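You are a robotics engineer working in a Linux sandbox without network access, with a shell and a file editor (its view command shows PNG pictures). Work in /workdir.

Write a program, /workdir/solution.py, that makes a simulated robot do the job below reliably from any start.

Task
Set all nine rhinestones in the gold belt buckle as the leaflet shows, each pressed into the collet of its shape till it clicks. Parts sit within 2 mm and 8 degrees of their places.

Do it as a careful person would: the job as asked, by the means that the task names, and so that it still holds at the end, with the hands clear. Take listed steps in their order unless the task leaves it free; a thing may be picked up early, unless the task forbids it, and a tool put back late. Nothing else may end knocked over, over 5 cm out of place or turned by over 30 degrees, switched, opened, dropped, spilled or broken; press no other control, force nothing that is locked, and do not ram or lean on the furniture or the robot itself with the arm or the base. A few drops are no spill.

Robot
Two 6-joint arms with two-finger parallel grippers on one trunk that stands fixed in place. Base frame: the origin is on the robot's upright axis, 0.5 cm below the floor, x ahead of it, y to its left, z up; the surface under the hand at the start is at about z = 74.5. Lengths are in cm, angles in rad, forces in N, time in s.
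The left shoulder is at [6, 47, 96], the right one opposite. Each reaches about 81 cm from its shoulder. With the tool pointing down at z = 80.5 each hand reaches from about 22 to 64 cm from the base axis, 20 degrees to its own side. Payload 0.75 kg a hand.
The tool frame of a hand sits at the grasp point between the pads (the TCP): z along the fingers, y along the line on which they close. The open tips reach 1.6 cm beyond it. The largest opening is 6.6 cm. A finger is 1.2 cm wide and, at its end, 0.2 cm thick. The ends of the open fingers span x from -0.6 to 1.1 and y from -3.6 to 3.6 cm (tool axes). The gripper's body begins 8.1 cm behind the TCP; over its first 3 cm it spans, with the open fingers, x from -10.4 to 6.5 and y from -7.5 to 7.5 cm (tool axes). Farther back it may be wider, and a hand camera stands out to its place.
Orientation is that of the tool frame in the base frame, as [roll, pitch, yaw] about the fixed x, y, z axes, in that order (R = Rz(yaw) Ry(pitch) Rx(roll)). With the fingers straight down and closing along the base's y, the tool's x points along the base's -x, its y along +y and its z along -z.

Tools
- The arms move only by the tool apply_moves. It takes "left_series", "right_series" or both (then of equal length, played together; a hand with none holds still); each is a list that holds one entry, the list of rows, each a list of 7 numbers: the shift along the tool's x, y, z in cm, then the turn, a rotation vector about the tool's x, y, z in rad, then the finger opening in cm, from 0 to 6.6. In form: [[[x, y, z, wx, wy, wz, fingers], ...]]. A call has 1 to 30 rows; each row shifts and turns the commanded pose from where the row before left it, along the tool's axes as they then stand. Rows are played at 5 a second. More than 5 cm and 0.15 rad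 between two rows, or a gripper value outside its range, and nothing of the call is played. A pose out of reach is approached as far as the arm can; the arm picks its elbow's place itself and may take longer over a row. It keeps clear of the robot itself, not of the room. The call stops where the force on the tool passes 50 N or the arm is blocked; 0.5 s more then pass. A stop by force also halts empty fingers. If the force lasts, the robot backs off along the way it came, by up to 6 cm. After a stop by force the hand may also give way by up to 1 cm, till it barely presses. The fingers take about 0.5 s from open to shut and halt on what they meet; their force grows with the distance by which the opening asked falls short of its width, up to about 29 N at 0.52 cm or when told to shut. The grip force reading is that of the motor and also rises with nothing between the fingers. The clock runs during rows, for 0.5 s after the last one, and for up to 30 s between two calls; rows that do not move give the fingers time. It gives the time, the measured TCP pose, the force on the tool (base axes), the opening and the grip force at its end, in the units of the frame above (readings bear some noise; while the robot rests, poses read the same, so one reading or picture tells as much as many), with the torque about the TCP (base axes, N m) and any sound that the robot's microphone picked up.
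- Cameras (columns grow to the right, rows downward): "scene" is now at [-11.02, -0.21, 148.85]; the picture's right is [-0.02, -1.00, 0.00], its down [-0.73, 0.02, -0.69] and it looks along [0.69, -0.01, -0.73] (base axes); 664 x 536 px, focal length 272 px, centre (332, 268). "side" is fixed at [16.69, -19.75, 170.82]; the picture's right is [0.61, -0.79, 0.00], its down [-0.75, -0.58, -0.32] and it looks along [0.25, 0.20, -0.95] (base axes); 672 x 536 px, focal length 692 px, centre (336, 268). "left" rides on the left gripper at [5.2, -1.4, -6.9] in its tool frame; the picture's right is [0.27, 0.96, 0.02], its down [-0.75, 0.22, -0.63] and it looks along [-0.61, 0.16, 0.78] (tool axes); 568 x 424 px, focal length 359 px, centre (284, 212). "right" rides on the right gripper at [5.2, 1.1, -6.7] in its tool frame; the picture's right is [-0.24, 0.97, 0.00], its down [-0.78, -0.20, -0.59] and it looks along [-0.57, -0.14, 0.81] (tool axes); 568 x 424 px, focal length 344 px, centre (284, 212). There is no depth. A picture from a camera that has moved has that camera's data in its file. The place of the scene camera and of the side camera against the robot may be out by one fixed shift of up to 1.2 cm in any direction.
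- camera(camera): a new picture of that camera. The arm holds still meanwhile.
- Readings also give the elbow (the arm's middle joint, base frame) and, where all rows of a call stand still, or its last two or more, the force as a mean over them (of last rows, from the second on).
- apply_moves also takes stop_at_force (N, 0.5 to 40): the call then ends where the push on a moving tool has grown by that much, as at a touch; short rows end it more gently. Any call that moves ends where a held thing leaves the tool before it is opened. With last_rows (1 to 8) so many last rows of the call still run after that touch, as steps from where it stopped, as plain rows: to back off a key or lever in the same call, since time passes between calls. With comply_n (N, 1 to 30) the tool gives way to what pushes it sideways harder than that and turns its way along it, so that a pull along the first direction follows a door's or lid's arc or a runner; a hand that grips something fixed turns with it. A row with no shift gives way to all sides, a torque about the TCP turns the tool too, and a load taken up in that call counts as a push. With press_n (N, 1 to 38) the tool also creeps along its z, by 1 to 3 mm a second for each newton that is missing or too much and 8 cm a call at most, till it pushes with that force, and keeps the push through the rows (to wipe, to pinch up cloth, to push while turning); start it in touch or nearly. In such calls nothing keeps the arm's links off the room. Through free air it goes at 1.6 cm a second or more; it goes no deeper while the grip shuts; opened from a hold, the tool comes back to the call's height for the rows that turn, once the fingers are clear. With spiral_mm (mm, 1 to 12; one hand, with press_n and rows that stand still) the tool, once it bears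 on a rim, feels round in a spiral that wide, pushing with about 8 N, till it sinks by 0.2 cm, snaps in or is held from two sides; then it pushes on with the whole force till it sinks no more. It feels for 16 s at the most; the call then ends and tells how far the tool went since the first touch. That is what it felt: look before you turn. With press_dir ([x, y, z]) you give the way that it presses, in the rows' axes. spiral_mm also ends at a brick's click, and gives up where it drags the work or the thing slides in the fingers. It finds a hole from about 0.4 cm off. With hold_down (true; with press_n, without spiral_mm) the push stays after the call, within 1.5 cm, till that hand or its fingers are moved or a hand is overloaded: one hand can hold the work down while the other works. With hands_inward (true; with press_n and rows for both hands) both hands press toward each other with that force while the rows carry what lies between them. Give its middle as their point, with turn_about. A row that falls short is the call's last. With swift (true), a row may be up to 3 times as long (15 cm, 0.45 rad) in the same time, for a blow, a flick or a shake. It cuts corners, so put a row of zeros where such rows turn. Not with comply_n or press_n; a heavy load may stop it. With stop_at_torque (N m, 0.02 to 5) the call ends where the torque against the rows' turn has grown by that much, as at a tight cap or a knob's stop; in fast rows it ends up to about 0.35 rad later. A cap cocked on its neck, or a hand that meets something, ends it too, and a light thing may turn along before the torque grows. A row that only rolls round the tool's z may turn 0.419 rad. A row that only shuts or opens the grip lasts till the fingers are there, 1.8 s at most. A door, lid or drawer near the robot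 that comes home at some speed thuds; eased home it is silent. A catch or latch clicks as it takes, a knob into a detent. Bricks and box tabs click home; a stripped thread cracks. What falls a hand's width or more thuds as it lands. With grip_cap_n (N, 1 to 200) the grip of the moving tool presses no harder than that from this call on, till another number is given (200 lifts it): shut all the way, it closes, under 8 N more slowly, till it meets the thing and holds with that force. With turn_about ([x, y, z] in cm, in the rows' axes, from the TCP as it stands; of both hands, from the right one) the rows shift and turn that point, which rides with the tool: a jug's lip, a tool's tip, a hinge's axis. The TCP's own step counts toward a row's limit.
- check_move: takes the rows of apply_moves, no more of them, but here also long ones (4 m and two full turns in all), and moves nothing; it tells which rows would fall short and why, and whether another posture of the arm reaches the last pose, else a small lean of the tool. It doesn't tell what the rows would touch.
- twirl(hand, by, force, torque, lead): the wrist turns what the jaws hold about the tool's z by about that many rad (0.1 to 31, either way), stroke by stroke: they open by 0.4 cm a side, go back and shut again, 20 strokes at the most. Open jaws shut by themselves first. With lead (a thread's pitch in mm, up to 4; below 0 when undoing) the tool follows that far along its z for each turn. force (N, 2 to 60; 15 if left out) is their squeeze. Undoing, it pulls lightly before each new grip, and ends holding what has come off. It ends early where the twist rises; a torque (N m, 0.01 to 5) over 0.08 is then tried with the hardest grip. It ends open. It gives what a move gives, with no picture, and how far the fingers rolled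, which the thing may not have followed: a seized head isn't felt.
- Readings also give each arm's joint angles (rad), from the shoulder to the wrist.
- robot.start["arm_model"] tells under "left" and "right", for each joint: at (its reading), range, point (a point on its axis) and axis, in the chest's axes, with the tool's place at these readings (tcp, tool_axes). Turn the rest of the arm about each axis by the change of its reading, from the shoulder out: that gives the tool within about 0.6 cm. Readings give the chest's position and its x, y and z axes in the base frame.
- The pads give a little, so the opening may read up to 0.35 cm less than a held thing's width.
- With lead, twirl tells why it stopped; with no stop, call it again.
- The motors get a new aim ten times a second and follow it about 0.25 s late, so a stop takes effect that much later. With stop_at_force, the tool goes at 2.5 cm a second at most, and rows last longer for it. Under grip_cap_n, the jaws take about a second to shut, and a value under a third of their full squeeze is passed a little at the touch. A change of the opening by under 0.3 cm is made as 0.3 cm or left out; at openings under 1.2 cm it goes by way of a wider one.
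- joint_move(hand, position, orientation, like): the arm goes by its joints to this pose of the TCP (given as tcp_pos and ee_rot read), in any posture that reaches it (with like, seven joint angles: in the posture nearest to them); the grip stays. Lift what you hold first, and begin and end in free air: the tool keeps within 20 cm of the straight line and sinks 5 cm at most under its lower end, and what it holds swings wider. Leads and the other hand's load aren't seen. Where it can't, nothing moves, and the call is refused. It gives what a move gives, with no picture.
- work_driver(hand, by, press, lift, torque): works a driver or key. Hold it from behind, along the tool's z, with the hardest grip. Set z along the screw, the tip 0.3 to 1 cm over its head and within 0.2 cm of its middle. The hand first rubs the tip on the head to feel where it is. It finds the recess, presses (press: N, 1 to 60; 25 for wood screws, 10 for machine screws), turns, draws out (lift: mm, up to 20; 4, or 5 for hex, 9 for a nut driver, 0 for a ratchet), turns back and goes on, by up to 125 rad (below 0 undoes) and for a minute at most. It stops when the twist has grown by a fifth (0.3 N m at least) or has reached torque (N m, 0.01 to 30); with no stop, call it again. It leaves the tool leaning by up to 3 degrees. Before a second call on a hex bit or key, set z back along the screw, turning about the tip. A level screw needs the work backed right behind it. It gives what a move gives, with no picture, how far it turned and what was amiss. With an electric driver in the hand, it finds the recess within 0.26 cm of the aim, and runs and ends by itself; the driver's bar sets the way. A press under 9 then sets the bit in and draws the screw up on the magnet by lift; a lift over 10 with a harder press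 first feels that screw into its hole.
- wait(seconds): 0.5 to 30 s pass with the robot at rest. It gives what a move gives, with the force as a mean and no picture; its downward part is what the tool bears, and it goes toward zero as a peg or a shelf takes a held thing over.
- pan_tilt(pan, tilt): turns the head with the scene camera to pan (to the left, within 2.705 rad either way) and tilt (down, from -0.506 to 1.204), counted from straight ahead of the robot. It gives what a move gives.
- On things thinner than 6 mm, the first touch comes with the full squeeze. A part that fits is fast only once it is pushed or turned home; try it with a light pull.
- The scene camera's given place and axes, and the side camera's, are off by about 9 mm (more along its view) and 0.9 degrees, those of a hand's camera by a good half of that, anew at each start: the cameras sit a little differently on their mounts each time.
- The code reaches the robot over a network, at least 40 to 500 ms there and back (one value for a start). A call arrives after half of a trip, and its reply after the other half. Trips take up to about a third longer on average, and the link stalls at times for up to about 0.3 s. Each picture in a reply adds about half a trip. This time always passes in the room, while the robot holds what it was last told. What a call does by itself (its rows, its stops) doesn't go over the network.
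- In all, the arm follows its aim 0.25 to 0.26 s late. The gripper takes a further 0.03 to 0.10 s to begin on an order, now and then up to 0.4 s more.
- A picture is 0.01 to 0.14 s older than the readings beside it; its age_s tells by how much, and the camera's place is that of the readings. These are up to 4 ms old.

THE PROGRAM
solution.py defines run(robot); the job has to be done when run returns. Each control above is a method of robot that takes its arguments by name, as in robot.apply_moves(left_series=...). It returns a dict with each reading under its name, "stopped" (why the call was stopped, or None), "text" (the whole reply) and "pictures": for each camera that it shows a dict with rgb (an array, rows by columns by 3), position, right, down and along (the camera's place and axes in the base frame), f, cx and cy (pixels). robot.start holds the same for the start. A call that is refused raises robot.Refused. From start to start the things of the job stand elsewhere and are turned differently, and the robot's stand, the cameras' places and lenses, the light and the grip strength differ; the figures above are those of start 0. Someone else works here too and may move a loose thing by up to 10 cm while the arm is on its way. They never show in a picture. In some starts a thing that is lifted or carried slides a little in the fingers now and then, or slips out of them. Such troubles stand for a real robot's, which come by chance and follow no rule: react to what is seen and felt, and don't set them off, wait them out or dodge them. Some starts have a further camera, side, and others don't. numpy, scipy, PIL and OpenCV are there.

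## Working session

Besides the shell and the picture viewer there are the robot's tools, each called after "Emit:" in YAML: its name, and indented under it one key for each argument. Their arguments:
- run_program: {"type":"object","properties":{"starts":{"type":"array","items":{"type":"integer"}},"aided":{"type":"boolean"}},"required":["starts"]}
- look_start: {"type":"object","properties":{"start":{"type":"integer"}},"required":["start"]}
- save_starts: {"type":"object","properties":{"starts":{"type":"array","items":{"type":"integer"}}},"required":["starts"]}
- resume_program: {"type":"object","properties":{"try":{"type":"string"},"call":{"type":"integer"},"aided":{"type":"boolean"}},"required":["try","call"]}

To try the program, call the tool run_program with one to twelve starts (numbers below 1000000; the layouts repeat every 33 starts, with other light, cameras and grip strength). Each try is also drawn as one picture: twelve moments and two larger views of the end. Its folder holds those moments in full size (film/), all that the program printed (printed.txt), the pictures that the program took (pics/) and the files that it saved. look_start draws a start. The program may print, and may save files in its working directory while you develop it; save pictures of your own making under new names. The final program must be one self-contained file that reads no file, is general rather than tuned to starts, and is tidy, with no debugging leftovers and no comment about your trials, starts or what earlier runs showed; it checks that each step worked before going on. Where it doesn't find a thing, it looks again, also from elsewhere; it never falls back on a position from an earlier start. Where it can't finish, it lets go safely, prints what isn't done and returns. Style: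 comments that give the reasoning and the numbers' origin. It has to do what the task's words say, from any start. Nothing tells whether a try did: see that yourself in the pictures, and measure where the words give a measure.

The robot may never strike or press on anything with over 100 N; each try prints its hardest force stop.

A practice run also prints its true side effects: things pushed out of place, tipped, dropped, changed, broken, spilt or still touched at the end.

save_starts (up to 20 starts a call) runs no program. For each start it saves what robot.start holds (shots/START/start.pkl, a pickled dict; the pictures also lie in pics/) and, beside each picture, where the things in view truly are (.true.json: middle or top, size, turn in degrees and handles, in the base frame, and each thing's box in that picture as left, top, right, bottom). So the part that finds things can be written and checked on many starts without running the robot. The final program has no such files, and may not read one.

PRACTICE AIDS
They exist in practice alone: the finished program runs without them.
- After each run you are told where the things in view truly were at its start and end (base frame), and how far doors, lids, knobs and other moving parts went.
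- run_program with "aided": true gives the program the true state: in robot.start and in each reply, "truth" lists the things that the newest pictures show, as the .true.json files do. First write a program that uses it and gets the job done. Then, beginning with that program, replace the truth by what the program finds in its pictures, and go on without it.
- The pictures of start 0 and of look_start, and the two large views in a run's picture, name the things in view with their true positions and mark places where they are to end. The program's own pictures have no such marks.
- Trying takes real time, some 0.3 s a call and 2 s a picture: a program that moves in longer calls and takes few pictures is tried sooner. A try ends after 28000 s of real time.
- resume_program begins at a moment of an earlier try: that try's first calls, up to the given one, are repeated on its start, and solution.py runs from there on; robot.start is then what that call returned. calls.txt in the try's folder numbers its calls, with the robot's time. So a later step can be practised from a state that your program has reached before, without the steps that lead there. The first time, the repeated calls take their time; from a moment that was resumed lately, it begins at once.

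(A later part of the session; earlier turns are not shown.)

```bash
cd /workdir && cat src/80_job.py | head -420
```

```text
# ---------------------------------------------------------------------------
# The job
# ---------------------------------------------------------------------------

DOWN = np.array([0.0, 0.0, -1.0])


class Job:
    def __init__(self, robot):
        self.robot = robot
        self.arms = [Arm(robot, side) for side in SHOULDER]
        self.bench = None

    # ----- getting about

    def travel(self, arm, tool, opening):
        corners = route(self.bench, arm, tool, max(arm.opening, opening)) if self.bench else [arm.solve(tool)]
        if opening > arm.grip:  # the fingers open only once they are clear
            arm.through(corners[:1])
        arm.grip = opening
        arm.through(corners)

    def park(self, arm):
        """Takes a hand high up in front of its shoulder, out of the view and the other's way."""
        if not arm.parked:
            self.travel(arm, shift(30, 0.9 * SHOULDER[arm.side][1], 105) @ pointing(np.pi, 0), arm.grip)
            arm.reset_aim()
            arm.parked = True

    def go(self, arm, tool, opening):
        for other in self.arms:
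            if other is not arm:
                self.park(other)
        arm.parked = False
        self.travel(arm, tool, opening)

    def nearest_arm(self, point):
        return min(self.arms, key=lambda arm: apart(point, SHOULDER[arm.side]) + 3 * arm.parked)

    def photograph(self, arm):
        picture = arm.photograph()
        for stone in self.bench.filled.values():
            picture.hide(carry(stone.pose, 1.05 * self.bench.scale * stone.kind.corners))
        return picture

    def look_at(self, arm, point, distance, slant=0.0, off=DOWN, stone=None):
        """A picture of point, looking as nearly as can be at the angle slant to the direction off."""
        def cost(tool, q, direction):
            return (8 * abs(np.arccos(direction @ off * 0.9999) - slant) + 0.5 * np.linalg.norm(q - arm.joints)
                    + (stone.staleness(tool) if stone else 0))

        for tool in viewpoints(self.bench, arm, point, distance, cost, stone):
            if stone:
                stone.tried.append(tool)
            self.go(arm, tool, OPEN)
            return self.photograph(arm)
        raise Setback("there is no view of the place")

    # ----- finding the buckle, and the arms' errors

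    def find_bench(self):
        for arm in self.arms:
            self.park(arm)
        for pan, tilt in ((0, 0.9), (0.3, 0.8), (-0.3, 0.8), (0, 1.05)):
            self.robot.pan_tilt(pan=pan, tilt=tilt)
            data = self.robot.camera(camera="scene")["pictures"]["scene"]
            picture = Picture(data, colour_cast(data["rgb"]))
            buckle = spot_buckle(picture, 74.0 + FACE_HEIGHT)  # the table's stated height, good to 1 cm
            if buckle is not None:
                self.bench = Bench(buckle, spot_leaflet(picture, buckle))
                log("bench", buckle[:3, 3], self.bench.leaflet[:3, 3], np.degrees(yaw_of(self.bench.leaflet)))  #DEV
                return
        raise Setback("the buckle isn't to be seen")

    def view_buckle(self, arm, views):
        """Takes a picture of the whole buckle, and calibrates anew if it could be measured."""
        bench = self.bench
        picture = arm.photograph()
        for guess in (bench.buckle, spot_buckle(picture, bench.centre[2])):
            if guess is None:
                continue
            guess = lock_on_buckle(picture, guess, bench.scale)
            pose = fit_buckle(picture, guess, bench.scale, [1] * 3 + [0.1] * 3, 40)
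            if pose is not None:
                seen = inverse(picture.pose) @ pose
                seen[:3, 3] /= bench.scale
                views.append((arm, arm.joints, seen))
                bench.buckle, bench.scale, misses = calibrate(self.arms, views, bench.buckle)
                log("calibrated", len(views), bench.buckle[:3, 3], bench.scale, misses.round(2))  #DEV
                return

    def measure_arms(self):
        """Views the buckle with each hand from ten postures, each as unlike the others as can be."""
        bench, views, tried = self.bench, [], []

        def cost(_, q, direction):
            novelty = min((np.linalg.norm((q - other) * [1, 1, 1, 1, 1, 0.5]) for other in tried), default=0)
            shows_walls = 0.45 < np.arccos(direction @ DOWN) < 0.95
            return 0.08 * np.linalg.norm(q - arm.joints) - novelty + 10 * (not shows_walls or abs(q[3]) > 1.5)

        for arm in sorted(self.arms, key=lambda arm: -apart(bench.centre, SHOULDER[arm.side])):
            tried.clear()
            # The first view is from far off: till then the hand may be 3 cm from where it is read.
            for distance in [21] + [15, 18] * 8:
                tool = next(viewpoints(bench, arm, bench.centre, distance, cost), None)
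                if tool is not None:
                    tried.append(arm.solve(tool))
                    self.go(arm, tool, OPEN)
                    self.view_buckle(arm, views)
                if sum(view[0] is arm for view in views) == 10:
                    break
            log("arm", arm.side, np.degrees(arm.offsets), arm.mount[:3, 3])  #DEV
            if sum(view[0] is arm for view in views) < 4:
                raise Setback(f"the {arm.side} camera couldn't measure the buckle")

    def refit_buckle(self, picture):
        """Mends the buckle's place from a near picture: it has 1 mm of play in its block."""
        bench = self.bench
        pose = fit_buckle(picture, bench.buckle, bench.scale, [0.15, 0.15, 0.05, 0.005, 0.005, 0.015], 24)
        if pose is not None:
            bench.buckle = shift(*pose[:2, 3], bench.centre[2]) @ about(2, yaw_of(pose))

    # ----- finding the stones

    def note_stones(self, picture):
        """Adds to the loose stones whatever has a stone's colour and about its size."""
        bench = self.bench
        for kind in KINDS:
            for pixel, area, _ in blobs(picture, kind):
                point = picture.on_level(pixel, bench.centre[2] + MIDDLE[2])
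                if not bench.on_block(point):
                    point = picture.on_level(pixel, bench.table + 0.9)  # between table and board
                size = area / picture.pixels_per_cm(point) ** 2 / kind.area
                x, y, _ = carry(inverse(bench.leaflet), point - bench.centre)
                drawn = y > 0.5 and abs(x) < 23
                if not 0.4 < size < 3 or drawn or apart(point, bench.centre) > 44:
                    continue
                if not any(stone.kind is kind and apart(stone.middle, point) < 1.5 for stone in bench.loose):
                    bench.loose.append(Stone(kind, point))
                    log("noted", kind.name, point, size)  #DEV

    def search(self, point, slant=0.0):
        """Notes the stones round a point of the table; the picture covers 40 by 20 cm."""
        point = np.array([max(point[0], 30), point[1], self.bench.table + 3.5])
        try:
            self.note_stones(self.look_at(self.nearest_arm(point), point, 24, slant))
        except Setback as setback:
            print("Left out a view:", setback)

    def survey(self, slant):
        """Looks over the table round the buckle."""
        side = 1 if self.arms[1].parked else -1
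        for row, y in enumerate(side * np.array([26, 9, -9, -26])):
            for x in (-15, -1, 11)[::(-1) ** row]:
                self.search(self.bench.centre + [x, y, 0], slant)

    def sight(self, picture, stone, within):
        """The picture and the outline of the patch of a stone's colour that is
        nearest to where it should show; None if there is none within that many cm."""
        bench = self.bench
        if stone.middle[2] < bench.centre[2] and not bench.on_block(stone.middle):
            picture.hide(carry(bench.buckle, at_height(mirrored(*BLOCK * bench.scale), 0)))
        scale = picture.pixels_per_cm(stone.middle)
        expected = picture.project(stone.middle)
        patches = [(np.linalg.norm(pixel - expected) / scale, pixels)
                   for pixel, area, pixels in blobs(picture, stone.kind) if area > 0.3 * stone.kind.area * scale ** 2]
        off, pixels = min(patches, key=lambda patch: patch[0], default=(np.inf, None))
        outline = outline_of(picture, pixels) if off < within else []
        dev_sight(picture, stone, outline)  #DEV
        return (picture, outline) if len(outline) >= 12 else None

    def measure_stone(self, arm, stone):
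        """Finds how a loose stone lies, from above and from the side."""
        bench, name = self.bench, stone.kind.name
        picture = self.look_at(arm, stone.middle, 14, stone=stone)
        above = self.sight(picture, stone, 3.0)
        if not above:
            bench.loose.remove(stone)
            self.search(stone.middle)
            raise Setback(f"the {name} stone isn't where it was")
        pixel = above[1].mean(0)
        stone.pose = shift(*picture.on_level(pixel, stone.middle[2]) - stone.middle) @ stone.pose
        # Its neighbours' places matter to the grip, so they are taken anew from this near picture.
        bench.loose = [other for other in bench.loose
                       if other is stone or other.doubts or apart(other.middle, stone.middle) > 4.5]
        self.note_stones(picture)
        aside = self.sight(self.look_at(arm, stone.middle, 14, 1.0, picture.rays(pixel), stone), stone, 3.0)
        pose, misfit = fit_lying_stone(stone.kind, bench.scale, [above, aside]) if aside else (None, np.inf)
        if aside: dev_fit(self, "measure", stone.kind, pose, [above, aside], misfit)  #DEV
        if misfit > 1.2:  # stones fit to half a pixel
            stone.doubts += 1
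            raise Setback(f"what looked like a {name} stone shows another shape")
        stone.pose, stone.measured = pose, True
        bench.loose = [other for other in bench.loose if other is stone or apart(other.middle, stone.middle) > 1.1]
        if bench.on_block(stone.middle):
            self.refit_buckle(aside[0])

    # ----- moving a stone

    def take(self, arm, stone, grip):
        """Shuts the fingers on a loose stone. Gives the tool's goal there."""
        bench, goal = self.bench, grip.tool
        stone.tried.append(goal)
        self.go(arm, arm.over(goal, HOVER), grip.opening)
        arm.settle(shift(z=1.4) @ goal, 0.1, 0.15)
        # A last look, unless the block or a finger is in the way: someone may have moved it.
        picture = self.photograph(arm)
        if (bench.in_sight(picture.pose[:3, 3], stone.middle, stone)
                and not sample(picture.hidden, picture.project([stone.middle]), 0).any()):
            sight = self.sight(picture, stone, 0.8)
            if not sight:
                raise Setback(f"the {stone.kind.name} stone isn't under the fingers")
            pose, misfit = fit_stone(stone.kind, bench.scale, [sight], stone.pose, [0.1, 0.1, 0.02, 0, 0, 0.02])
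            dev_fit(self, "before", stone.kind, pose, [sight], misfit)  #DEV
            if misfit < 1.2:
                goal, stone.pose = pose @ inverse(stone.pose) @ goal, pose
        trim = arm.trim
        arm.settle(goal, 0.1, 0.08, attempts=3)
        if arm.miss(goal)[2] > 0.4:
            arm.trim = trim
            raise Setback("a finger met something beside the stone")
        arm.set_grip(0.0)
        log("gripped", arm.opening, grip.width, arm.miss(goal), arm.force, arm.joints)  #DEV
        if not arm.holding:
            raise Setback("the fingers didn't shut on the stone")
        return goal

    def move(self, arm, stone, grip, deliver):
        """Takes a stone, has deliver(held) bring it down somewhere, and lets go. held is its pose
        in the tool's axes; deliver gives it back mended. If that fails, the stone is put back."""
        origin = self.take(arm, stone, grip)
        held = inverse(arm.tool) @ stone.pose
        held[1, 3] -= carry(held, MIDDLE)[1]  # the fingers centre it
        self.bench.loose.remove(stone)
        try:
            arm.lift(origin)
            self.check_hold(arm)
            held = deliver(held)
            stone.tried, stone.presses = [], 0
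        except Setback:
            if arm.holding:
                self.lower(arm, origin)
            raise
        finally:
            if arm.holding:
                stone.pose = arm.tool @ held
                arm.set_grip(arm.opening + grip.opening - grip.width)
            else:  # it fell: it is to be sought under the hand
                x, y, _ = tip = carry(arm.tool, TIP)
                stone.pose = shift(x, y, self.bench.centre[2] if self.bench.on_block(tip) else self.bench.table)
            stone.measured = False
            self.bench.loose.append(stone)
        arm.lift(arm.tool)

    @staticmethod
    def check_hold(arm):
        if not arm.holding:
            raise Setback("the stone slipped out of the fingers")

    def lower(self, arm, goal):
        self.go(arm, arm.over(goal, HOVER), 0.0)
        self.check_hold(arm)
        arm.land(goal, 0.8, 0.3)

    def measure_held(self, arm, stone, held, picture):
        """The held stone's pose in the tool's axes: it may have slid or turned between the pads."""
        stone.pose = arm.tool @ held
        sight = self.sight(picture, stone, 1.5)
        if sight:
            # One picture hardly tells depth and tilt, so these are left free only if it did slide.
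            (pose, misfit), slid = (fit_stone(stone.kind, self.bench.scale, [sight], stone.pose, spread)
                                    for spread in ([0.05, 0.05, 0.02] + [0.01] * 3, [0.3] * 3 + [0.15] * 3))
            dev_fit(self, "held", stone.kind, pose, [sight], misfit)  #DEV
            dev_fit(self, "slid", stone.kind, slid[0], [sight], slid[1])  #DEV
            log("  moved in hand", as_vector(inverse(stone.pose) @ pose), as_vector(inverse(stone.pose) @ slid[0]))  #DEV
            stone.pose = slid[0] if slid[1] < 0.5 * misfit - 0.15 else pose
        return inverse(arm.tool) @ stone.pose

    def insert(self, arm, stone, grip, place, turn):
        """Brings a stone into the mouth of a collet; let go, it finds its way down to rest."""
        bench = self.bench

        def goal(held):
            return bench.collet(place) @ about(2, turn) @ shift(z=PROUD) @ inverse(held)

        def deliver(held):
            self.go(arm, arm.over(goal(held), HOVER), 0.0)
            self.check_hold(arm)
            arm.settle(shift(z=1.0) @ goal(held), 0.1, 0.15)
            picture = self.photograph(arm)
            held = self.measure_held(arm, stone, held, picture)
            self.refit_buckle(picture)
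            if strain(bench, arm, goal(held), arm.opening, stone) > 12:
                raise Setback("the stone has turned too far in the fingers")
            arm.land(goal(held), 0.35, 0.05)
            log("landed", arm.miss(goal(held)), arm.force)  #DEV
            dev_truth(self, arm, stone, bench.collet(place))  #DEV
            return held

        self.move(arm, stone, grip, deliver)
        self.note_click(arm, stone, place)

    def relay(self, arm, stone, grip, turn, spot):
        """Lays a stone down at spot, with the tool turned so."""
        def deliver(held):
            placed = carry(turn @ held, stone.kind.corners * self.bench.scale)
            fingers = carry(turn, np.r_[finger(arm.opening, 1), finger(arm.opening, -1)])
            lowest = min(placed[:, 2].min(), fingers[:, 2].min() - 0.2)
            self.lower(arm, shift(*spot - [*placed.mean(0)[:2], lowest]) @ turn)
            return held

        self.move(arm, stone, grip, deliver)
        stone.relays += 1

    # ----- pressing a stone home

    def collet_under(self, stone):
        """The place of the free collet in which a measured stone lies, or None."""
        for place in self.bench.free_places(stone.kind):
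            local = inverse(self.bench.collet(place)) @ stone.pose
            x, y, z = carry(local, MIDDLE) - MIDDLE
            aligned = len(stone.kind.turns) > 4 or np.cos(yaw_of(local) - stone.kind.turns).max() > np.cos(0.15)
            if np.hypot(x, y) < 1: log("in collet", x, y, z, np.degrees([yaw_of(local), tilt_of(local)]))  #DEV
            if np.hypot(x, y) < 0.25 and z < 0.6 and tilt_of(local) < 0.3 and aligned:
                return place
        return None

    def note_click(self, arm, stone, place):
        if arm.clicked:
            stone.pose, stone.measured = self.bench.collet(place), True
            self.bench.loose.remove(stone)
            self.bench.filled[place] = stone
            log("CLICK", stone.kind.name, place)  #DEV

    def press(self, stone, place):
        """Presses on the very middle of a stone's top: 3 mm off it, the stone cants and jams."""
        bench = self.bench
        cost, arm, turn = plan_pressing(bench, self.arms, stone)
        log("pressing", arm.side, cost, np.degrees(np.pi - tilt_of(turn)))  #DEV
        corner = low_corner(turn, 0.1)

        def goal():
            top = carry(bench.collet(place), [0, 0, PROUD + STONE_HEIGHT * bench.scale])
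            return shift(*top) @ turn @ shift(*-corner)

        stone.presses += 1
        stone.tried.append(goal())
        self.go(arm, arm.over(goal(), HOVER), 0.0)
        arm.settle(shift(z=1.2) @ goal(), 0.15, 0.2)
        self.refit_buckle(self.photograph(arm))
        arm.land(goal(), 0.35, 0.05)
        arm.press(goal(), corner)
        self.note_click(arm, stone, place)
        arm.lift(goal())
        dev_truth(self, arm, stone, bench.collet(place))  #DEV
        if not arm.clicked:
            raise Setback(f"the {stone.kind.name} stone didn't click")

    # ----- the whole

    def advance(self, stone):
        """Takes a loose stone one step on from how it lies now: presses it home,
        or puts it into a collet, or lays it where it can be taken better."""
        bench, arm = self.bench, self.nearest_arm(stone.middle)
        for each in self.arms:
            each.clicked = False
        self.measure_stone(arm, stone)
        place = self.collet_under(stone)
        if place is not None and stone.presses < 2:
            self.press(stone, place)
            return
        if tilt_of(stone.pose) < 0.1:
            plan = plan_setting(bench, self.arms, stone)
            bearable = 3 + 2 * stone.relays
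            if plan[0] < bearable and plan[1] is not arm:  # each arm is most exact by its own camera
                arm = plan[1]
                self.measure_stone(arm, stone)
                plan = plan_setting(bench, [arm], stone)
            log("direct", plan[0], plan[1].side, plan[3], "lean", np.degrees(np.arcsin(plan[2].tool[2, 0])))  #DEV
            if plan[0] < bearable and tilt_of(stone.pose) < 0.1:
                self.insert(arm, stone, *plan[2:])
                return
        spot = bench.relay_spot(stone)
        cost, arm, grip, turn = min((plan_relay(bench, arm, stone, spot) for arm in self.arms), key=lambda plan: plan[0])
        if cost > 60:
            raise Setback(f"the {stone.kind.name} stone can't be reached")
        self.relay(arm, stone, grip, turn, spot)

    def set_all(self, kind):
        """Fills a kind's collets, nearest stones first: beads like them lie at the work next door."""
        bench, steps = self.bench, 0
        while bench.free_places(kind) and steps < 16:
            steps += 1
            stones = [stone for stone in bench.loose if stone.kind is kind and stone.doubts < 4]
            if not stones or steps == 10:
                self.survey(0.15 * (steps % 4))
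                for stone in bench.loose:
                    stone.doubts = min(stone.doubts, 2)
                continue
            stone = min(stones, key=lambda stone: (
                not bench.on_block(stone.middle), apart(stone.middle, bench.centre) + 8 * stone.doubts))
            try:
                log("== advance", kind.name, stone.middle, "t", _S["t"])  #DEV
                self.advance(stone)
            except Setback as setback:
                print("Trying again:", setback)
                stone.doubts += 1
            if stone in bench.filled.values():
                steps = 0

    def work(self):
        self.find_bench()
        self.measure_arms()
        self.survey(0.0)
        for kind in KINDS:
            self.set_all(kind)

    def finish(self):
        for arm in self.arms:
            self.park(arm)
```

```bash
cd /workdir && tail -18 src/80_job.py; cat src/60_arm.py
```

```text
    def finish(self):
        for arm in self.arms:
            self.park(arm)
        for kind in KINDS:
            missing = len(self.bench.free_places(kind) if self.bench else kind.places)
            if missing:
                print(f"Not done: {missing} of the {kind.name} stones")


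def run(robot):
    job = Job(robot)
    try:
        job.work()
    except Setback as setback:
        print("Can't go on:", setback)
    job.finish()


# ---------------------------------------------------------------------------
# An arm. Its joints are soft and have friction, so each order is the wanted
# angle plus what the joint will trail by (from orders against readings).
# ---------------------------------------------------------------------------

FRICTION = np.array([0.005, 0.014, 0.007, 0.006, 0.006, 0.005])
STIFFNESS = np.array([100.0, 220.0, 170.0, 60.0, 80.0, 30.0])  # N m per rad
JOINT_ENDS = np.array([[-3.04, -1.8, 0.33, -3.04, 0.1, -3.04], [3.04, 1.218, 3.1, 3.04, 2.19, 3.04]])
OPEN = 6.6
HOVER = 3.5  # the height from which a hand comes down to its work
MOUNT_SPREAD = [0.4] * 3 + [0.01] * 3  # the stated errors of a hand camera's place
JOINT_SPREAD = [0.02] * 3 + [0.05] * 3  # of a joint's zero: the tool is 2 to 6 degrees off in all


class Setback(Exception):
    """A step didn't work out; the job looks again and goes on from what it sees."""


def leeway(q):
    """How far the joints are from the ends of their use: the elbow stays bent, and the
    wrist away from straight. The shoulder's end is what limits the reach on the table."""
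    if q is None:
        return -1.0
    return min(1.21 - q[1], q[2] - 0.5, 2.3 - abs(q[3]), q[4] - 0.25, 2.1 - q[4], 2.97 - abs(q[5]))


class Arm:
    def __init__(self, robot, side):
        self.robot, self.side = robot, side
        self.clicked = False  # a stone's click was heard since this was last cleared
        self.read(robot.start)
        self.aim = forward(side, self.joints)  # the pose last ordered
        self.grip = OPEN  # the opening last ordered
        self.offsets = np.zeros(6)  # true joint angles minus read ones
        self.trim = np.array([0, 0.005, -0.007, 0, 0, 0])  # what descents need besides; it is learnt as they go
        self.casts = []
        self.given_mount = inverse(self.aim) @ Picture(robot.camera(camera=side)["pictures"][side], 1).pose
        self.mount = self.given_mount
        self.parked = False

    def read(self, reply):
        pose = shift(*reply[self.side + "_tcp_pos"])
        pose[:3, :3] = Rotation.from_euler("xyz", reply[self.side + "_ee_rot"]).as_matrix()
        self.joints = joints_for(self.side, pose)
        self.opening = reply[self.side + "_opening"]
        self.force = np.array(reply.get(self.side + "_mean force", reply[self.side + "_contact_force"]))
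        self.clicked |= "snap" in str(reply.get("heard"))
        self.reply = reply
        dev_read(self, reply)  #DEV

    def tool_at(self, q):
        return forward(self.side, q + self.offsets)

    @property
    def tool(self):
        return self.tool_at(self.joints)

    def solve(self, tool):
        """The joint readings at which the tool truly has that pose; None if too far."""
        q = joints_for(self.side, tool)
        return None if q is None else q - self.offsets

    def sag(self, q):
        """The part of the arm's weight that its motors don't make up for."""
        wrist = carry(forward(self.side, q), [0, 0, -HAND])
        return np.array([0, -0.027 * apart(wrist, SHOULDER[self.side]) / 55, -0.006, 0, -0.002, 0])

    def rows_to(self, goal):
        """Rows from the last order to goal. The robot rounds them, so the same
        rounding is made here, and what it leaves over goes into the next row."""
        way = as_vector(inverse(self.aim) @ goal)
        rows = []
        for left in range(1 + int(max(np.linalg.norm(way[:3]) / 4.9, np.linalg.norm(way[3:]) / 0.145)), 0, -1):
            step = as_vector(inverse(self.aim) @ goal) / left
            step = np.r_[step[:3].round(2), step[3:].round(3)]
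            self.aim = self.aim @ as_pose(step)
            rows.append([*step.tolist(), round(float(self.grip), 2)])
        return rows

    def send(self, rows):
        """Plays rows; tells why they were stopped, if they were."""
        for first in range(0, len(rows), 30):
            try:
                self.read(self.robot.apply_moves(**{self.side + "_series": [rows[first:first + 30]]}))
            except self.robot.Refused as refusal:
                return str(refusal)
            if self.reply["stopped"]:
                return self.reply["stopped"]
        return None

    def order(self, angles):
        """Orders joint angles, one set a row, and lets the arm come to rest."""
        poses = [forward(self.side, np.clip(q + self.sag(q), *JOINT_ENDS)) for q in [*angles, angles[-1], angles[-1]]]
        stopped = self.send([row for pose in poses for row in self.rows_to(pose)])
        dev_order(self, angles)  #DEV
        if stopped:
            # It isn't known how far the rows got: go up, and order a pose outright.
            self.aim = forward(self.side, self.joints)
            self.send(self.rows_to(shift(z=7) @ self.aim))
            self.reset_aim()
            raise Setback(f"the {self.side} arm stopped: {stopped}")

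    def reset_aim(self):
        """Rows only add to the robot's aim; a joint move sets it, so it is known again."""
        try:
            self.read(self.robot.joint_move(
                hand=self.side, position=self.aim[:3, 3].tolist(), like=self.reply[self.side + "_joint angles"],
                orientation=Rotation.from_matrix(self.aim[:3, :3]).as_euler("xyz").tolist()))
        except self.robot.Refused as refusal:
            print(f"The {self.side} arm goes on from the aim that it has: {refusal}")

    def between(self, a, b):
        """Joint angles from a to b, at 2.5 cm and 0.12 rad a row: gentle on a held stone."""
        way = np.linalg.norm((self.tool_at(a) - self.tool_at(b))[:3, 3])
        return np.linspace(a, b, 2 + int(max(way / 2.5, np.linalg.norm(b - a) / 0.12)))[1:]

    def through(self, corners):
        """Moves through sets of joint angles, pausing at each, as the arm follows 0.25 s late."""
        angles = []
        for a, b in zip([self.joints, *corners], corners):
            if np.abs(b - a).max() > 0.015:
                leg = self.between(a, b) + FRICTION * np.clip((b - a) / 0.004, -1, 1)
                angles += [*leg, leg[-1]]
        if angles:
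            self.order(angles)

        self.grip = opening
        if self.send([[0, 0, 0, 0, 0, 0, round(float(opening), 2)]] * 4):  # the fingers may start 0.5 s late
            self.aim = forward(self.side, self.joints)

    @property
    def holding(self):
        return self.grip == 0 and self.opening > 0.7

    def over(self, goal, height):
        """The tool pose with the fingertips straight over their place at goal. The hand
        swings about the tips on the way, 2 degrees a cm, so that every joint slides one
        way all through a descent: then friction holds each back alike every time."""
        tip = carry(goal, TIP)
        frame = shift(*tip) @ about(2, np.arctan2(*(tip - SHOULDER[self.side])[1::-1]))
        return frame @ as_pose(np.array([0, 0, 1, 0.02, -0.025, 0]) * height) @ inverse(frame) @ goal

    def angles_over(self, goal, height):
        q = self.solve(self.over(goal, height))
        if leeway(q) < -0.1:
            raise Setback("the place is out of reach")
        return q

    def drag(self, goal):
        return FRICTION * np.sign(self.angles_over(goal, 0) - self.angles_over(goal, 1))

    def descend(self, goal, heights):
        """Goes down through heights over goal; first up, if the hand is under the first."""
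        line = [self.angles_over(goal, height) + self.trim for height in heights]
        angles = [q + self.drag(goal) for q in line]
        if self.miss(goal)[2] < heights[0] - 0.5:
            angles = [line[0] - self.drag(goal)] * 3 + angles
        self.order(angles)

    def lift(self, goal):
        self.through([self.angles_over(goal, HOVER)])

    def miss(self, goal):
        return carry(self.tool, TIP) - carry(goal, TIP)

    def settle(self, goal, aside, above, attempts=6):
        """Repeats a descent, mending its orders, till it ends that near to goal."""
        for attempt in range(attempts):
            self.descend(goal, [1.5, 1.0, 0.5, 0.0])
            miss = self.miss(goal)
            log("  settle", attempt, miss, (self.trim * 1000).round())  #DEV
            if np.hypot(*miss[:2]) < aside * (1 + 0.15 * attempt) and abs(miss[2]) < above:
                return
            # Descents scatter by 0.04 cm, so a small miss is mended only by half.
            gain = 0.9 if np.linalg.norm(miss) > 0.15 else 0.5
            self.trim = np.clip(self.trim + gain * (self.angles_over(goal, 0) - self.joints), -0.025, 0.025)

    def land(self, goal, height, aside):
        """Settles at height over goal and goes on to 0.1 cm under it: a touch of about 1 N."""
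        above = shift(z=height) @ goal
        self.settle(above, aside, 0.1)
        self.descend(above, np.linspace(0, -height - 0.1, 4)[1:])

    def torques(self, point, force):
        """The joint torques (N m) with which the hand exerts force at point."""
        local = carry(inverse(self.tool), point)
        moved = np.array([carry(self.tool_at(self.joints + turn), local) for turn in 1e-4 * np.eye(6)])
        return (moved - point) @ force / 1e-4 / 100

    def press(self, goal, corner):
        """Having landed at goal, presses straight down with a corner of the fingers, 3 N harder
        at a time, till a click is heard or 40 N are felt. A lower order alone would push
        sideways as hard as down, so each joint is wound up by its own share of the load."""
        slack = self.joints + self.drag(goal) / 2 + self.trim
        per_newton = self.torques(carry(self.tool, corner), [0, 0, -1]) / STIFFNESS
        for force in range(5, 45, 3):
            self.order([slack + force * per_newton])
            log("  press", force, self.force, carry(self.tool, corner) - carry(goal, corner))  #DEV
            slid = apart(carry(self.tool, corner), carry(goal, corner)) > 0.5
            if self.clicked or slid or np.linalg.norm(self.force) > 40:
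                break
        self.order([slack + share * force * per_newton for share in (0.6, 0.3, 0.0)])

    def photograph(self):
        reply = self.robot.camera(camera=self.side)
        self.clicked |= "snap" in str(reply.get("heard"))
        data = reply["pictures"][self.side]
        self.casts.append(colour_cast(data["rgb"]))
        picture = Picture(data, np.median(self.casts, axis=0).astype(np.float32))
        picture.pose = self.tool @ self.mount
        for sign in (-1, 1):
            picture.hide(carry(self.tool, finger(self.opening, sign)))
        dev_photo(self, picture, data)  #DEV
        return picture


def calibrate(arms, views, buckle):
    """Finds the joints' zeros and the cameras' mounts with which all views agree on one
    level buckle, and sets them. views: [(arm, joint readings, the pose of a buckle of
    scale 1 in the camera's axes)]. Gives the buckle's pose and scale, and each view's miss."""
    spread = np.array((JOINT_SPREAD + MOUNT_SPREAD) * len(arms) + [3, 3, 3, 0.1, 0.03])

    def unpack(x):
        x = x * spread
        parts = {arm: (p[:6], as_pose(p[6:]) @ arm.given_mount) for arm, p in zip(arms, x[:-5].reshape(-1, 12))}
        return parts, buckle @ shift(*x[-5:-2]) @ about(2, x[-2]), 1 + x[-1]

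    def misses(x):
        parts, pose, scale = unpack(x)
        return np.array([as_vector(inverse(pose) @ forward(arm.side, joints + parts[arm][0]) @ parts[arm][1]
                                   @ shift(*(scale - 1) * seen[:3, 3]) @ seen) * [1, 1, 1, 10, 10, 10]
                         for arm, joints, seen in views])

    # A view is good to about 0.04 cm and 0.004 rad.
    x = least_squares(lambda x: np.r_[misses(x).ravel() / 0.04, x], np.zeros(len(spread)),
                      loss="soft_l1", f_scale=1.5, ftol=1e-5).x
    parts, pose, scale = unpack(x)
    for arm in arms:
        arm.offsets, arm.mount = parts[arm]
    return pose, scale, np.linalg.norm(misses(x), axis=1)
```

```bash
cd /workdir && cat src/70_bench.py; cat src/20_shapes.py
```

```text
# ---------------------------------------------------------------------------
# What is known of the bench, and ways and views that keep clear of it
# ---------------------------------------------------------------------------

HEADINGS = np.radians(np.arange(0, 360, 15))


class Stone:
    def __init__(self, kind, middle):
        self.kind, self.pose = kind, shift(*middle - MIDDLE)
        self.measured = False  # else only its place is known, roughly
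        self.doubts = 0  # grows when it can't be taken or doesn't look like a stone
        self.relays = 0  # how often it was laid down to be taken anew
        self.presses = 0  # how often it was pressed in vain where it lies
        self.tried = []  # the tool poses from which it was viewed, gripped or pressed there

    @property
    def middle(self):
        return carry(self.pose, MIDDLE)

    def staleness(self, tool):
        """A cost on poses within about 2 cm and 0.4 rad of tried ones, so that tries differ."""
        return sum(2 * np.exp(-(((tool - tried) / [0.6, 0.6, 0.6, 2]) ** 2).sum()) for tried in self.tried)


class Bench:
    def __init__(self, buckle, leaflet):
        self.buckle, self.scale = buckle, 1.0
        self.leaflet = shift(*-buckle[:3, 3]) @ leaflet  # from the buckle: the scene camera's error drops out
        self.loose = []
        self.filled = {}  # place: the stone that clicked in there

    @property
    def centre(self):
        return self.buckle[:3, 3]

    @property
    def table(self):
        return self.centre[2] - FACE_HEIGHT * self.scale

    def collet(self, place):
        return self.buckle @ shift(*np.multiply(place, self.scale))

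    def free_places(self, kind):
        return [place for place in kind.places if place not in self.filled]

    def on_block(self, point):
        return (np.abs(carry(inverse(self.buckle), point)[:2]) < BLOCK * self.scale).all()

    def gap(self, points, but=None):
        """The least distance of points from the things on the table; below zero inside one.
        Each thing is a box, given by its top face's pose and half sides."""
        boxes = [(self.buckle, BLOCK * self.scale),
                 (self.buckle @ shift(z=WALL / 2), CUTS.max((0, 1))[:2] * self.scale),
                 (shift(*self.centre) @ self.leaflet @ about(0, LEAFLET_SLOPE) @ shift(0, 15, 1), (23, 16)),
                 (shift(z=84), (19, 100)),  # the robot's own stand
                 (shift(*self.centre + [0, -82, 18]), (40, 30))]  # the bead stems of the work next door
        low, high = points.min(0) - 4, points.max(0) + 4
        for stone in [*self.loose, *self.filled.values()]:
            middle = stone.middle
            if stone is not but and (low < middle).all() and (middle < high).all():
                half = stone.kind.foot.max(0) * self.scale
                boxes.append((shift(*middle + [0, 0, STONE_HEIGHT] - MIDDLE) @ about(2, yaw_of(stone.pose)),
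                              half if stone.measured and tilt_of(stone.pose) < 0.3 else half.max()))
        local = np.concatenate([(points - top[:3, 3]) @ top[:3, :3] for top, _ in boxes])
        halves = np.repeat([half * np.ones(2) for _, half in boxes], len(points), axis=0)
        x, y, z = *(np.abs(local[:, :2]) - halves).T, local[:, 2]
        outside = np.sqrt(np.maximum(x, 0) ** 2 + np.maximum(y, 0) ** 2 + np.maximum(z, 0) ** 2)
        return (outside + np.minimum(np.maximum(np.maximum(x, y), z), 0)).min()

    def clearance(self, tool, opening, but=None):
        """The hand's gap; its body keeps 0.3 cm more. The body also stays over the stones'
        boards (1.1 cm high) and, beyond 28 cm from the buckle, over the beads next door."""
        body = carry(tool, BODY)
        floor = self.table + np.where(apart(body.T, self.centre) < 28, 1.1, 3.2)
        return min(self.gap(carry(tool, np.r_[finger(opening, 1), finger(opening, -1)]), but),
                   min(self.gap(body, but), (body[:, 2] - floor).min()) - 0.3)

    def in_sight(self, eye, point, but=None):
        return self.gap(point + unit(eye - point) * np.arange(1.5, 14.0, 0.4)[:, None], but) > 0.5

    def relay_spot(self, but):
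        """The place in front of the block, between the boards, that is farthest from other stones."""
        others = [stone.middle for stone in self.loose if stone is not but]
        spots = carry(self.buckle, [(u, v, -FACE_HEIGHT * self.scale)
                                    for u in (0, -2, 2, -4, 4) for v in (-13, -11, -15)])
        return max(spots, key=lambda spot: min([5] + [apart(spot, other) for other in others]))


def route(bench, arm, goal, opening):
    """Joint angles to go through: up, across and down to the tool pose goal. It goes as low as
    is clear, so that a stone that slips hasn't far to fall, and back from the leaflet if need be."""
    ends = [arm.joints, arm.solve(goal)]
    if ends[1] is None:
        raise Setback("the place is out of reach")

    def raised(q, level, back):
        tool = arm.tool_at(q)
        moved = arm.solve(shift(-back, 0, max(0, bench.table + level - tool[2, 3])) @ tool)
        return None if moved is None else np.r_[moved[:5], q[5]]

    def clear(q):
        tool = arm.tool_at(q)  # 3.3 cm is over anything loose that hasn't been seen
        return carry(tool, TIP)[2] > bench.table + 3.3 and bench.clearance(tool, opening) > 1.3

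    for level, back in sorted(itertools.product((0, 6, 8, 10, 13, 16, 20, 25, 31), (0, 5, 10)), key=sum):
        corners = [raised(ends[0], level, 0), raised(ends[0], level, back),
                   raised(ends[1], level, back), raised(ends[1], level, 0)]
        if min(map(leeway, corners)) > -0.07 and all(
                clear(q) for a, b in zip(corners, corners[1:]) for q in [a, *arm.between(a, b)]):
            return [*corners, ends[1]]
    raise Setback("there is no clear way")


def viewpoints(bench, arm, point, distance, cost, but=None):
    """The tool poses from which the hand's camera sees point over its open fingers, from distance or
    a little farther, the cheapest first. cost takes the pose, its joint angles and the view's direction."""
    ray = arm.mount[:3, :3] @ unit(np.array([0.0, -0.17, 1.0]))
    views = []
    for angles in itertools.product(HEADINGS, np.arange(-0.75, 0.95, 0.15), np.arange(-0.6, 0.7, 0.3)):
        aimed = shift(*point) @ pointing(*angles)
        for farther in (0, 3, 7):
            tool = aimed @ shift(*-(arm.mount[:3, 3] + (distance + farther) * ray))
            q = arm.solve(tool)
            if leeway(q) > 0.07:
                views.append((cost(tool, q, tool[:3, :3] @ ray) + 0.25 * farther + angles[2] ** 2, tool))
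    for _, tool in sorted(views, key=lambda view: view[0]):
        if (carry(tool, finger(OPEN, np.sign(-tool[2, 1])))[:, 2].min() > bench.table + 3.3
                and bench.clearance(tool, OPEN) > 1.5 and bench.in_sight(carry(tool, arm.mount[:3, 3]), point, but)):
            yield tool


# ---------------------------------------------------------------------------
# Choosing grips. Costs weigh risks against each other: about 1 is a small
# one, and from 3 on it is better to lay the stone down and take it anew.
# ---------------------------------------------------------------------------


def strain(bench, arm, tool, opening, but):
    """The cost of working at a tool pose: it grows within 0.15 rad of a
    joint's end and within 0.25 cm of anything, and steeply beyond."""
    room = leeway(arm.solve(tool))
    if room > -0.05:
        room = min(room, leeway(arm.solve(arm.over(tool, HOVER))) + 0.03)
    if room <= -0.05:
        return 100 - 100 * room
    gap = bench.clearance(tool, opening, but)
    return 6 * max(0.0, 0.15 - room) + 400 * max(0.0, -room) + 30 * max(0.0, 0.25 - gap) ** 2


def low_corner(turn, full=0.44):
    """The point of the fingers' end that leads the way down: its lower corner once
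    the end slopes by full, else a point between that and its middle."""
    return TIP - [0.475 * np.clip(turn[2, 0] / full, -1, 1), 0, 0]


class Grip:
    """The hand on a stone that lies at pose, turned as pointing() tells. The fingers' ends are
    along from the stone's middle and raised over the ground; open, they have spare room."""

    def __init__(self, bench, kind, pose, heading, lean, roll=0.0, along=0.0, raised=0.25, spare=0.9):
        turn, level = pointing(heading, lean, roll), about(2, heading)
        corners = carry(level.T @ pose, kind.corners * bench.scale)
        low, high = corners.min(0), corners.max(0)
        self.width = (high[1] - low[1]) / np.cos(roll)
        self.opening = self.width + spare
        x, y, z = (low + high) / 2
        z = max(low[2] + raised + self.width / 2 * abs(np.sin(roll)), z - 0.6)
        self.tool = shift(*carry(level, [x + along, y, z])) @ turn @ shift(*-low_corner(turn))


def plan_setting(bench, arms, stone):
    """The cheapest way to take a flat-lying stone by two opposite sides and to put it into
    a free collet with the same grip: (cost, arm, grip, the collet's place, the turn in it)."""
    kind, plans = stone.kind, []

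    def rated(arm, pose, angle, lean):
        grip = Grip(bench, kind, pose, yaw_of(pose) + angle + np.pi / 2, lean)
        return strain(bench, arm, grip.tool, grip.opening, stone) + stone.staleness(grip.tool), grip

    for arm, (angle, cost), lean in itertools.product(arms, kind.faces, np.radians(np.arange(-42, 43, 6))):
        taking, grip, taken = min(((*rated(arm, stone.pose, angle + turn, lean), turn) for turn in kind.turns),
                                  key=lambda way: way[0])
        putting, place, put = min((rated(arm, bench.collet(place) @ shift(z=PROUD), angle + turn, lean)[0], place, turn)
                                  for place in bench.free_places(kind) for turn in kind.turns)
        # Leaning, a finger lies on the stone with only a corner.
        plans.append((taking + putting + cost + 3 * (lean - 0.1) ** 2, arm, grip, place, put - taken))
    return min(plans, key=lambda plan: plan[0])


def plan_relay(bench, arm, stone, spot):
    """The cheapest way to fetch a stone to spot with any grip at all, and to lay it down there
    as nearly on its back as can be: (cost, arm, grip, the tool's turn for laying it down)."""
    kind = stone.kind
    turns, laying = [], []
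    for heading, lean, roll in itertools.product(HEADINGS, np.arange(-0.75, 0.8, 0.125), (-0.25, 0, 0.25)):
        turns.append(pointing(heading, lean, roll))
        tool = shift(*spot + [0, 0, 0.2]) @ turns[-1] @ shift(*-low_corner(turns[-1]))
        laying.append(strain(bench, arm, tool, 3.5, stone) + lean ** 2 + 10 * roll ** 2)
    upward, laying = np.array(turns)[:, 2, :3], np.array(laying)
    sides = [(about(2, angle + turn)[:3, 0], cost) for angle, cost in kind.faces for turn in kind.turns]
    sides.append((np.array([0.0, 0.0, 1.0]), 0.5))

    def rated(x):
        _, lean, roll, along, raised, spare = x
        grip = Grip(bench, kind, stone.pose, *x)
        held = grip.tool[:3, :3].T @ stone.pose[:3, :3]
        # Let go, a stone falls on its back from 35 degrees of tilt, and on its face from 105.
        costs = laying + np.interp(np.degrees(np.arccos(np.clip(upward @ held[:, 2], -1, 1))),
                                   [0, 22, 40, 95, 115], [0, 0.7, 12, 13, 25])
        skew = min(cost + 6 * (1 - (held[1] @ normal) ** 2) for normal, cost in sides)
        hold = lean ** 2 + 10 * roll ** 2 + 10 * along ** 2 + 12 * (raised - 0.1) ** 2 + 6 * (spare - 0.9) ** 2
        taking = strain(bench, arm, grip.tool, grip.opening, stone) + stone.staleness(grip.tool)
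        return taking + skew + hold + costs.min(), arm, grip, turns[costs.argmin()]

    def total(x):
        return rated(x)[0]

    grid = itertools.product(HEADINGS, np.arange(-0.8, 0.9, 0.16), np.arange(-0.6, 0.7, 0.3), [0], [0.15], [0.8])
    bounds = [(-1, 7), (-0.95, 0.95), (-0.75, 0.75), (-0.5, 0.5), (0.05, 0.6), (0.45, 0.9)]
    steps = np.r_[np.zeros((1, 6)), 0.08 * np.eye(6)]
    found = [minimize(total, x, method="Nelder-Mead", bounds=bounds,
                      options={"initial_simplex": x + steps, "maxfev": 400}).x for x in sorted(grid, key=total)[:4]]
    log("relay", arm.side, [(round(total(x), 1), x.round(2)) for x in found])  #DEV
    return rated(min(found, key=total))


def plan_pressing(bench, arms, stone):
    """The cheapest (cost, arm, tool's turn) to press on a stone's top with the shut fingers. They
    lean, so that it is known which corner bears, and the shoulder keeps 0.1 rad to wind up."""
    top, plans = stone.middle + [0, 0, STONE_HEIGHT] - MIDDLE, []
    for arm, heading, lean in itertools.product(arms, HEADINGS, np.arange(0.25, 0.8, 0.08)):
        turn = pointing(heading, lean)
        tool = shift(*top) @ turn @ shift(*-low_corner(turn, 0.1))
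        cost = strain(bench, arm, tool, 0.0, stone) + stone.staleness(tool) + 3 * lean ** 2
        plans.append((cost + 30 * max(0.0, arm.solve(tool)[1] - 1.1) if cost < 100 else cost, arm, turn))
    return min(plans, key=lambda plan: plan[0])


# ---------------------------------------------------------------------------
# Shapes, measured with the hand cameras for a buckle 16.25 cm long. Buckle,
# block and stones share one scale, which the program measures anew.
# The buckle's x runs along it; its origin is the middle of its face.
# ---------------------------------------------------------------------------

BUCKLE = np.array([8.12, 4.91])  # half axes
BLOCK = np.array([9.7, 6.4])  # half sides of the block that cradles it
FACE_HEIGHT = 2.7  # of the buckle's face over the table
WALL, FLARE, WALL_WIDTH = 0.383, 0.06, 0.198  # a collet's wall
GIRDLE, STONE_HEIGHT = 0.79, 1.2  # a stone's sides are upright as far as the girdle
PROUD = 0.2  # how far over its seat a stone rests in its collet till it is pressed
MIDDLE = np.array([0.0, 0.0, 0.55])  # of a stone, from the middle of its flat back


def octagon(a, b, corner):
    half = np.array([[a, b - corner], [a - corner, b], [corner - a, b], [-a, b - corner]])
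    return np.r_[half, -half]


def navette(width, flank, tip):
    half = np.array([[width, 0], flank, tip, [-tip[0], tip[1]], [-flank[0], flank[1]]])
    return np.r_[half, -half]


def circle(count):
    angles = (np.arange(count) + 0.5) * 2 * np.pi / count
    return np.c_[np.cos(angles), np.sin(angles)]


def mirrored(x, y):
    return sorted(set(itertools.product((x, -x), (y, -y))))


class Kind:
    """One cut of stone and its collets.

    colour: hue, its tolerance and the least saturation of a pixel;
    saturation: the range of a whole stone's upper quartile, which parts red from pink;
    turns: in how many ways it fits its collet;
    faces: directions (degrees) of the sides to grip it by, each with a cost."""

    def __init__(self, name, colour, saturation, foot, collet, places, turns, faces):
        self.name, self.colour, self.saturation = name, colour, saturation
        self.foot, self.collet, self.places = foot, collet, places
        self.turns = np.arange(turns) * 2 * np.pi / turns
        self.faces = [(np.radians(angle), cost) for angle, cost in faces]
        self.area = ConvexHull(foot).volume
        self.corners = np.r_[at_height(foot, 0.0), at_height(foot, GIRDLE),
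                             at_height(0.8 * foot, 1.02), at_height(0.5 * foot, STONE_HEIGHT)]
        self.hull = ConvexHull(self.corners)


# In the leaflet's order. A pointed stone's ends are only 3 mm wide: a poor grip.
KINDS = [
    Kind("oblong red", (355, 14, 0.36), (0.64, 1.1), octagon(1.04, 1.51, 0.47),
         octagon(1.084, 1.561, 0.502), mirrored(0, 0), 2, [(0, 0), (90, 0)]),
    Kind("square green", (145, 45, 0.22), (0.4, 1.1), octagon(0.85, 0.85, 0.19),
         octagon(0.894, 0.894, 0.213), mirrored(3.519, 0), 4, [(0, 0)]),
    Kind("pointed purple", (270, 28, 0.28), (0.42, 1.1), navette(0.66, [0.49, 0.765], [0.135, 1.275]),
         navette(0.702, [0.539, 0.775], [0.174, 1.32]), mirrored(6.5625, 0), 2,
         [(-12.3, 0), (12.3, 0), (90, 1.5)]),
    Kind("round pink", (335, 24, 0.22), (0.33, 0.68), 0.707 * circle(12),
         0.752 * circle(12), mirrored(1.997, 3.233), 12, [(0, 0)]),
]


def wall_cuts():
    """Cuts through the collets' walls, about every 0.3 cm. Gives each cut's four
    corners (inner foot, inner top, outer top, outer foot) and the wall's direction."""
    cuts, directions = [], []
    for kind in KINDS:
        for place, (a, b) in itertools.product(kind.places, zip(kind.collet, np.roll(kind.collet, -1, 0))):
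            along = unit(b - a)
            outward = np.outer([0, FLARE, WALL_WIDTH, WALL_WIDTH], [along[1], -along[0]])
            count = max(1, int(np.linalg.norm(b - a) / 0.3))
            for point in np.linspace(a, b, count + 2)[1:-1]:
                cuts.append(np.c_[point + place + outward, [0, WALL, WALL, 0]])
                directions.append([*along, 0])
    return np.array(cuts), np.array(directions)


CUTS, CUT_DIRECTIONS = wall_cuts()

# The hand, in the tool's axes, as the other hand's camera shows it. A finger is a
# wedge between two rectangles; their y counts from half the opening.
FINGER_END = np.array([[-0.17, 0.0, 1.6], [0.78, 0.14, 1.6]])
FINGER_ROOT = np.array([[-2.38, 0.62, -4.5], [2.05, 2.81, -4.5]])
FINGER = np.array([low + (high - low) * [u, v, 0] for low, high in np.linspace(FINGER_END, FINGER_ROOT, 25)
                   for u, v in itertools.product((0, 0.5, 1), repeat=2)])
TIP = np.array([0.3, 0.0, 1.6])
BODY = np.array([*itertools.product((-2.5, 2.5), np.linspace(-7.5, 7.5, 7), (-7.6,)),  # the rail
                 *itertools.product((-10.5, -8, -5.5), (-2.3, 0, 2.3), (-9.6, -13.7)),  # the rear bracket
                 *itertools.product((4, 6.6), (-2.8, 0, 2.8), (-6.3, -9.3)),  # the camera
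                 *itertools.product((-4, 4), (-4, 4), (-13, -22))])  # the wrist


def finger(opening, sign):
    return (FINGER + [0, opening / 2, 0]) * [1, sign, 1]
```

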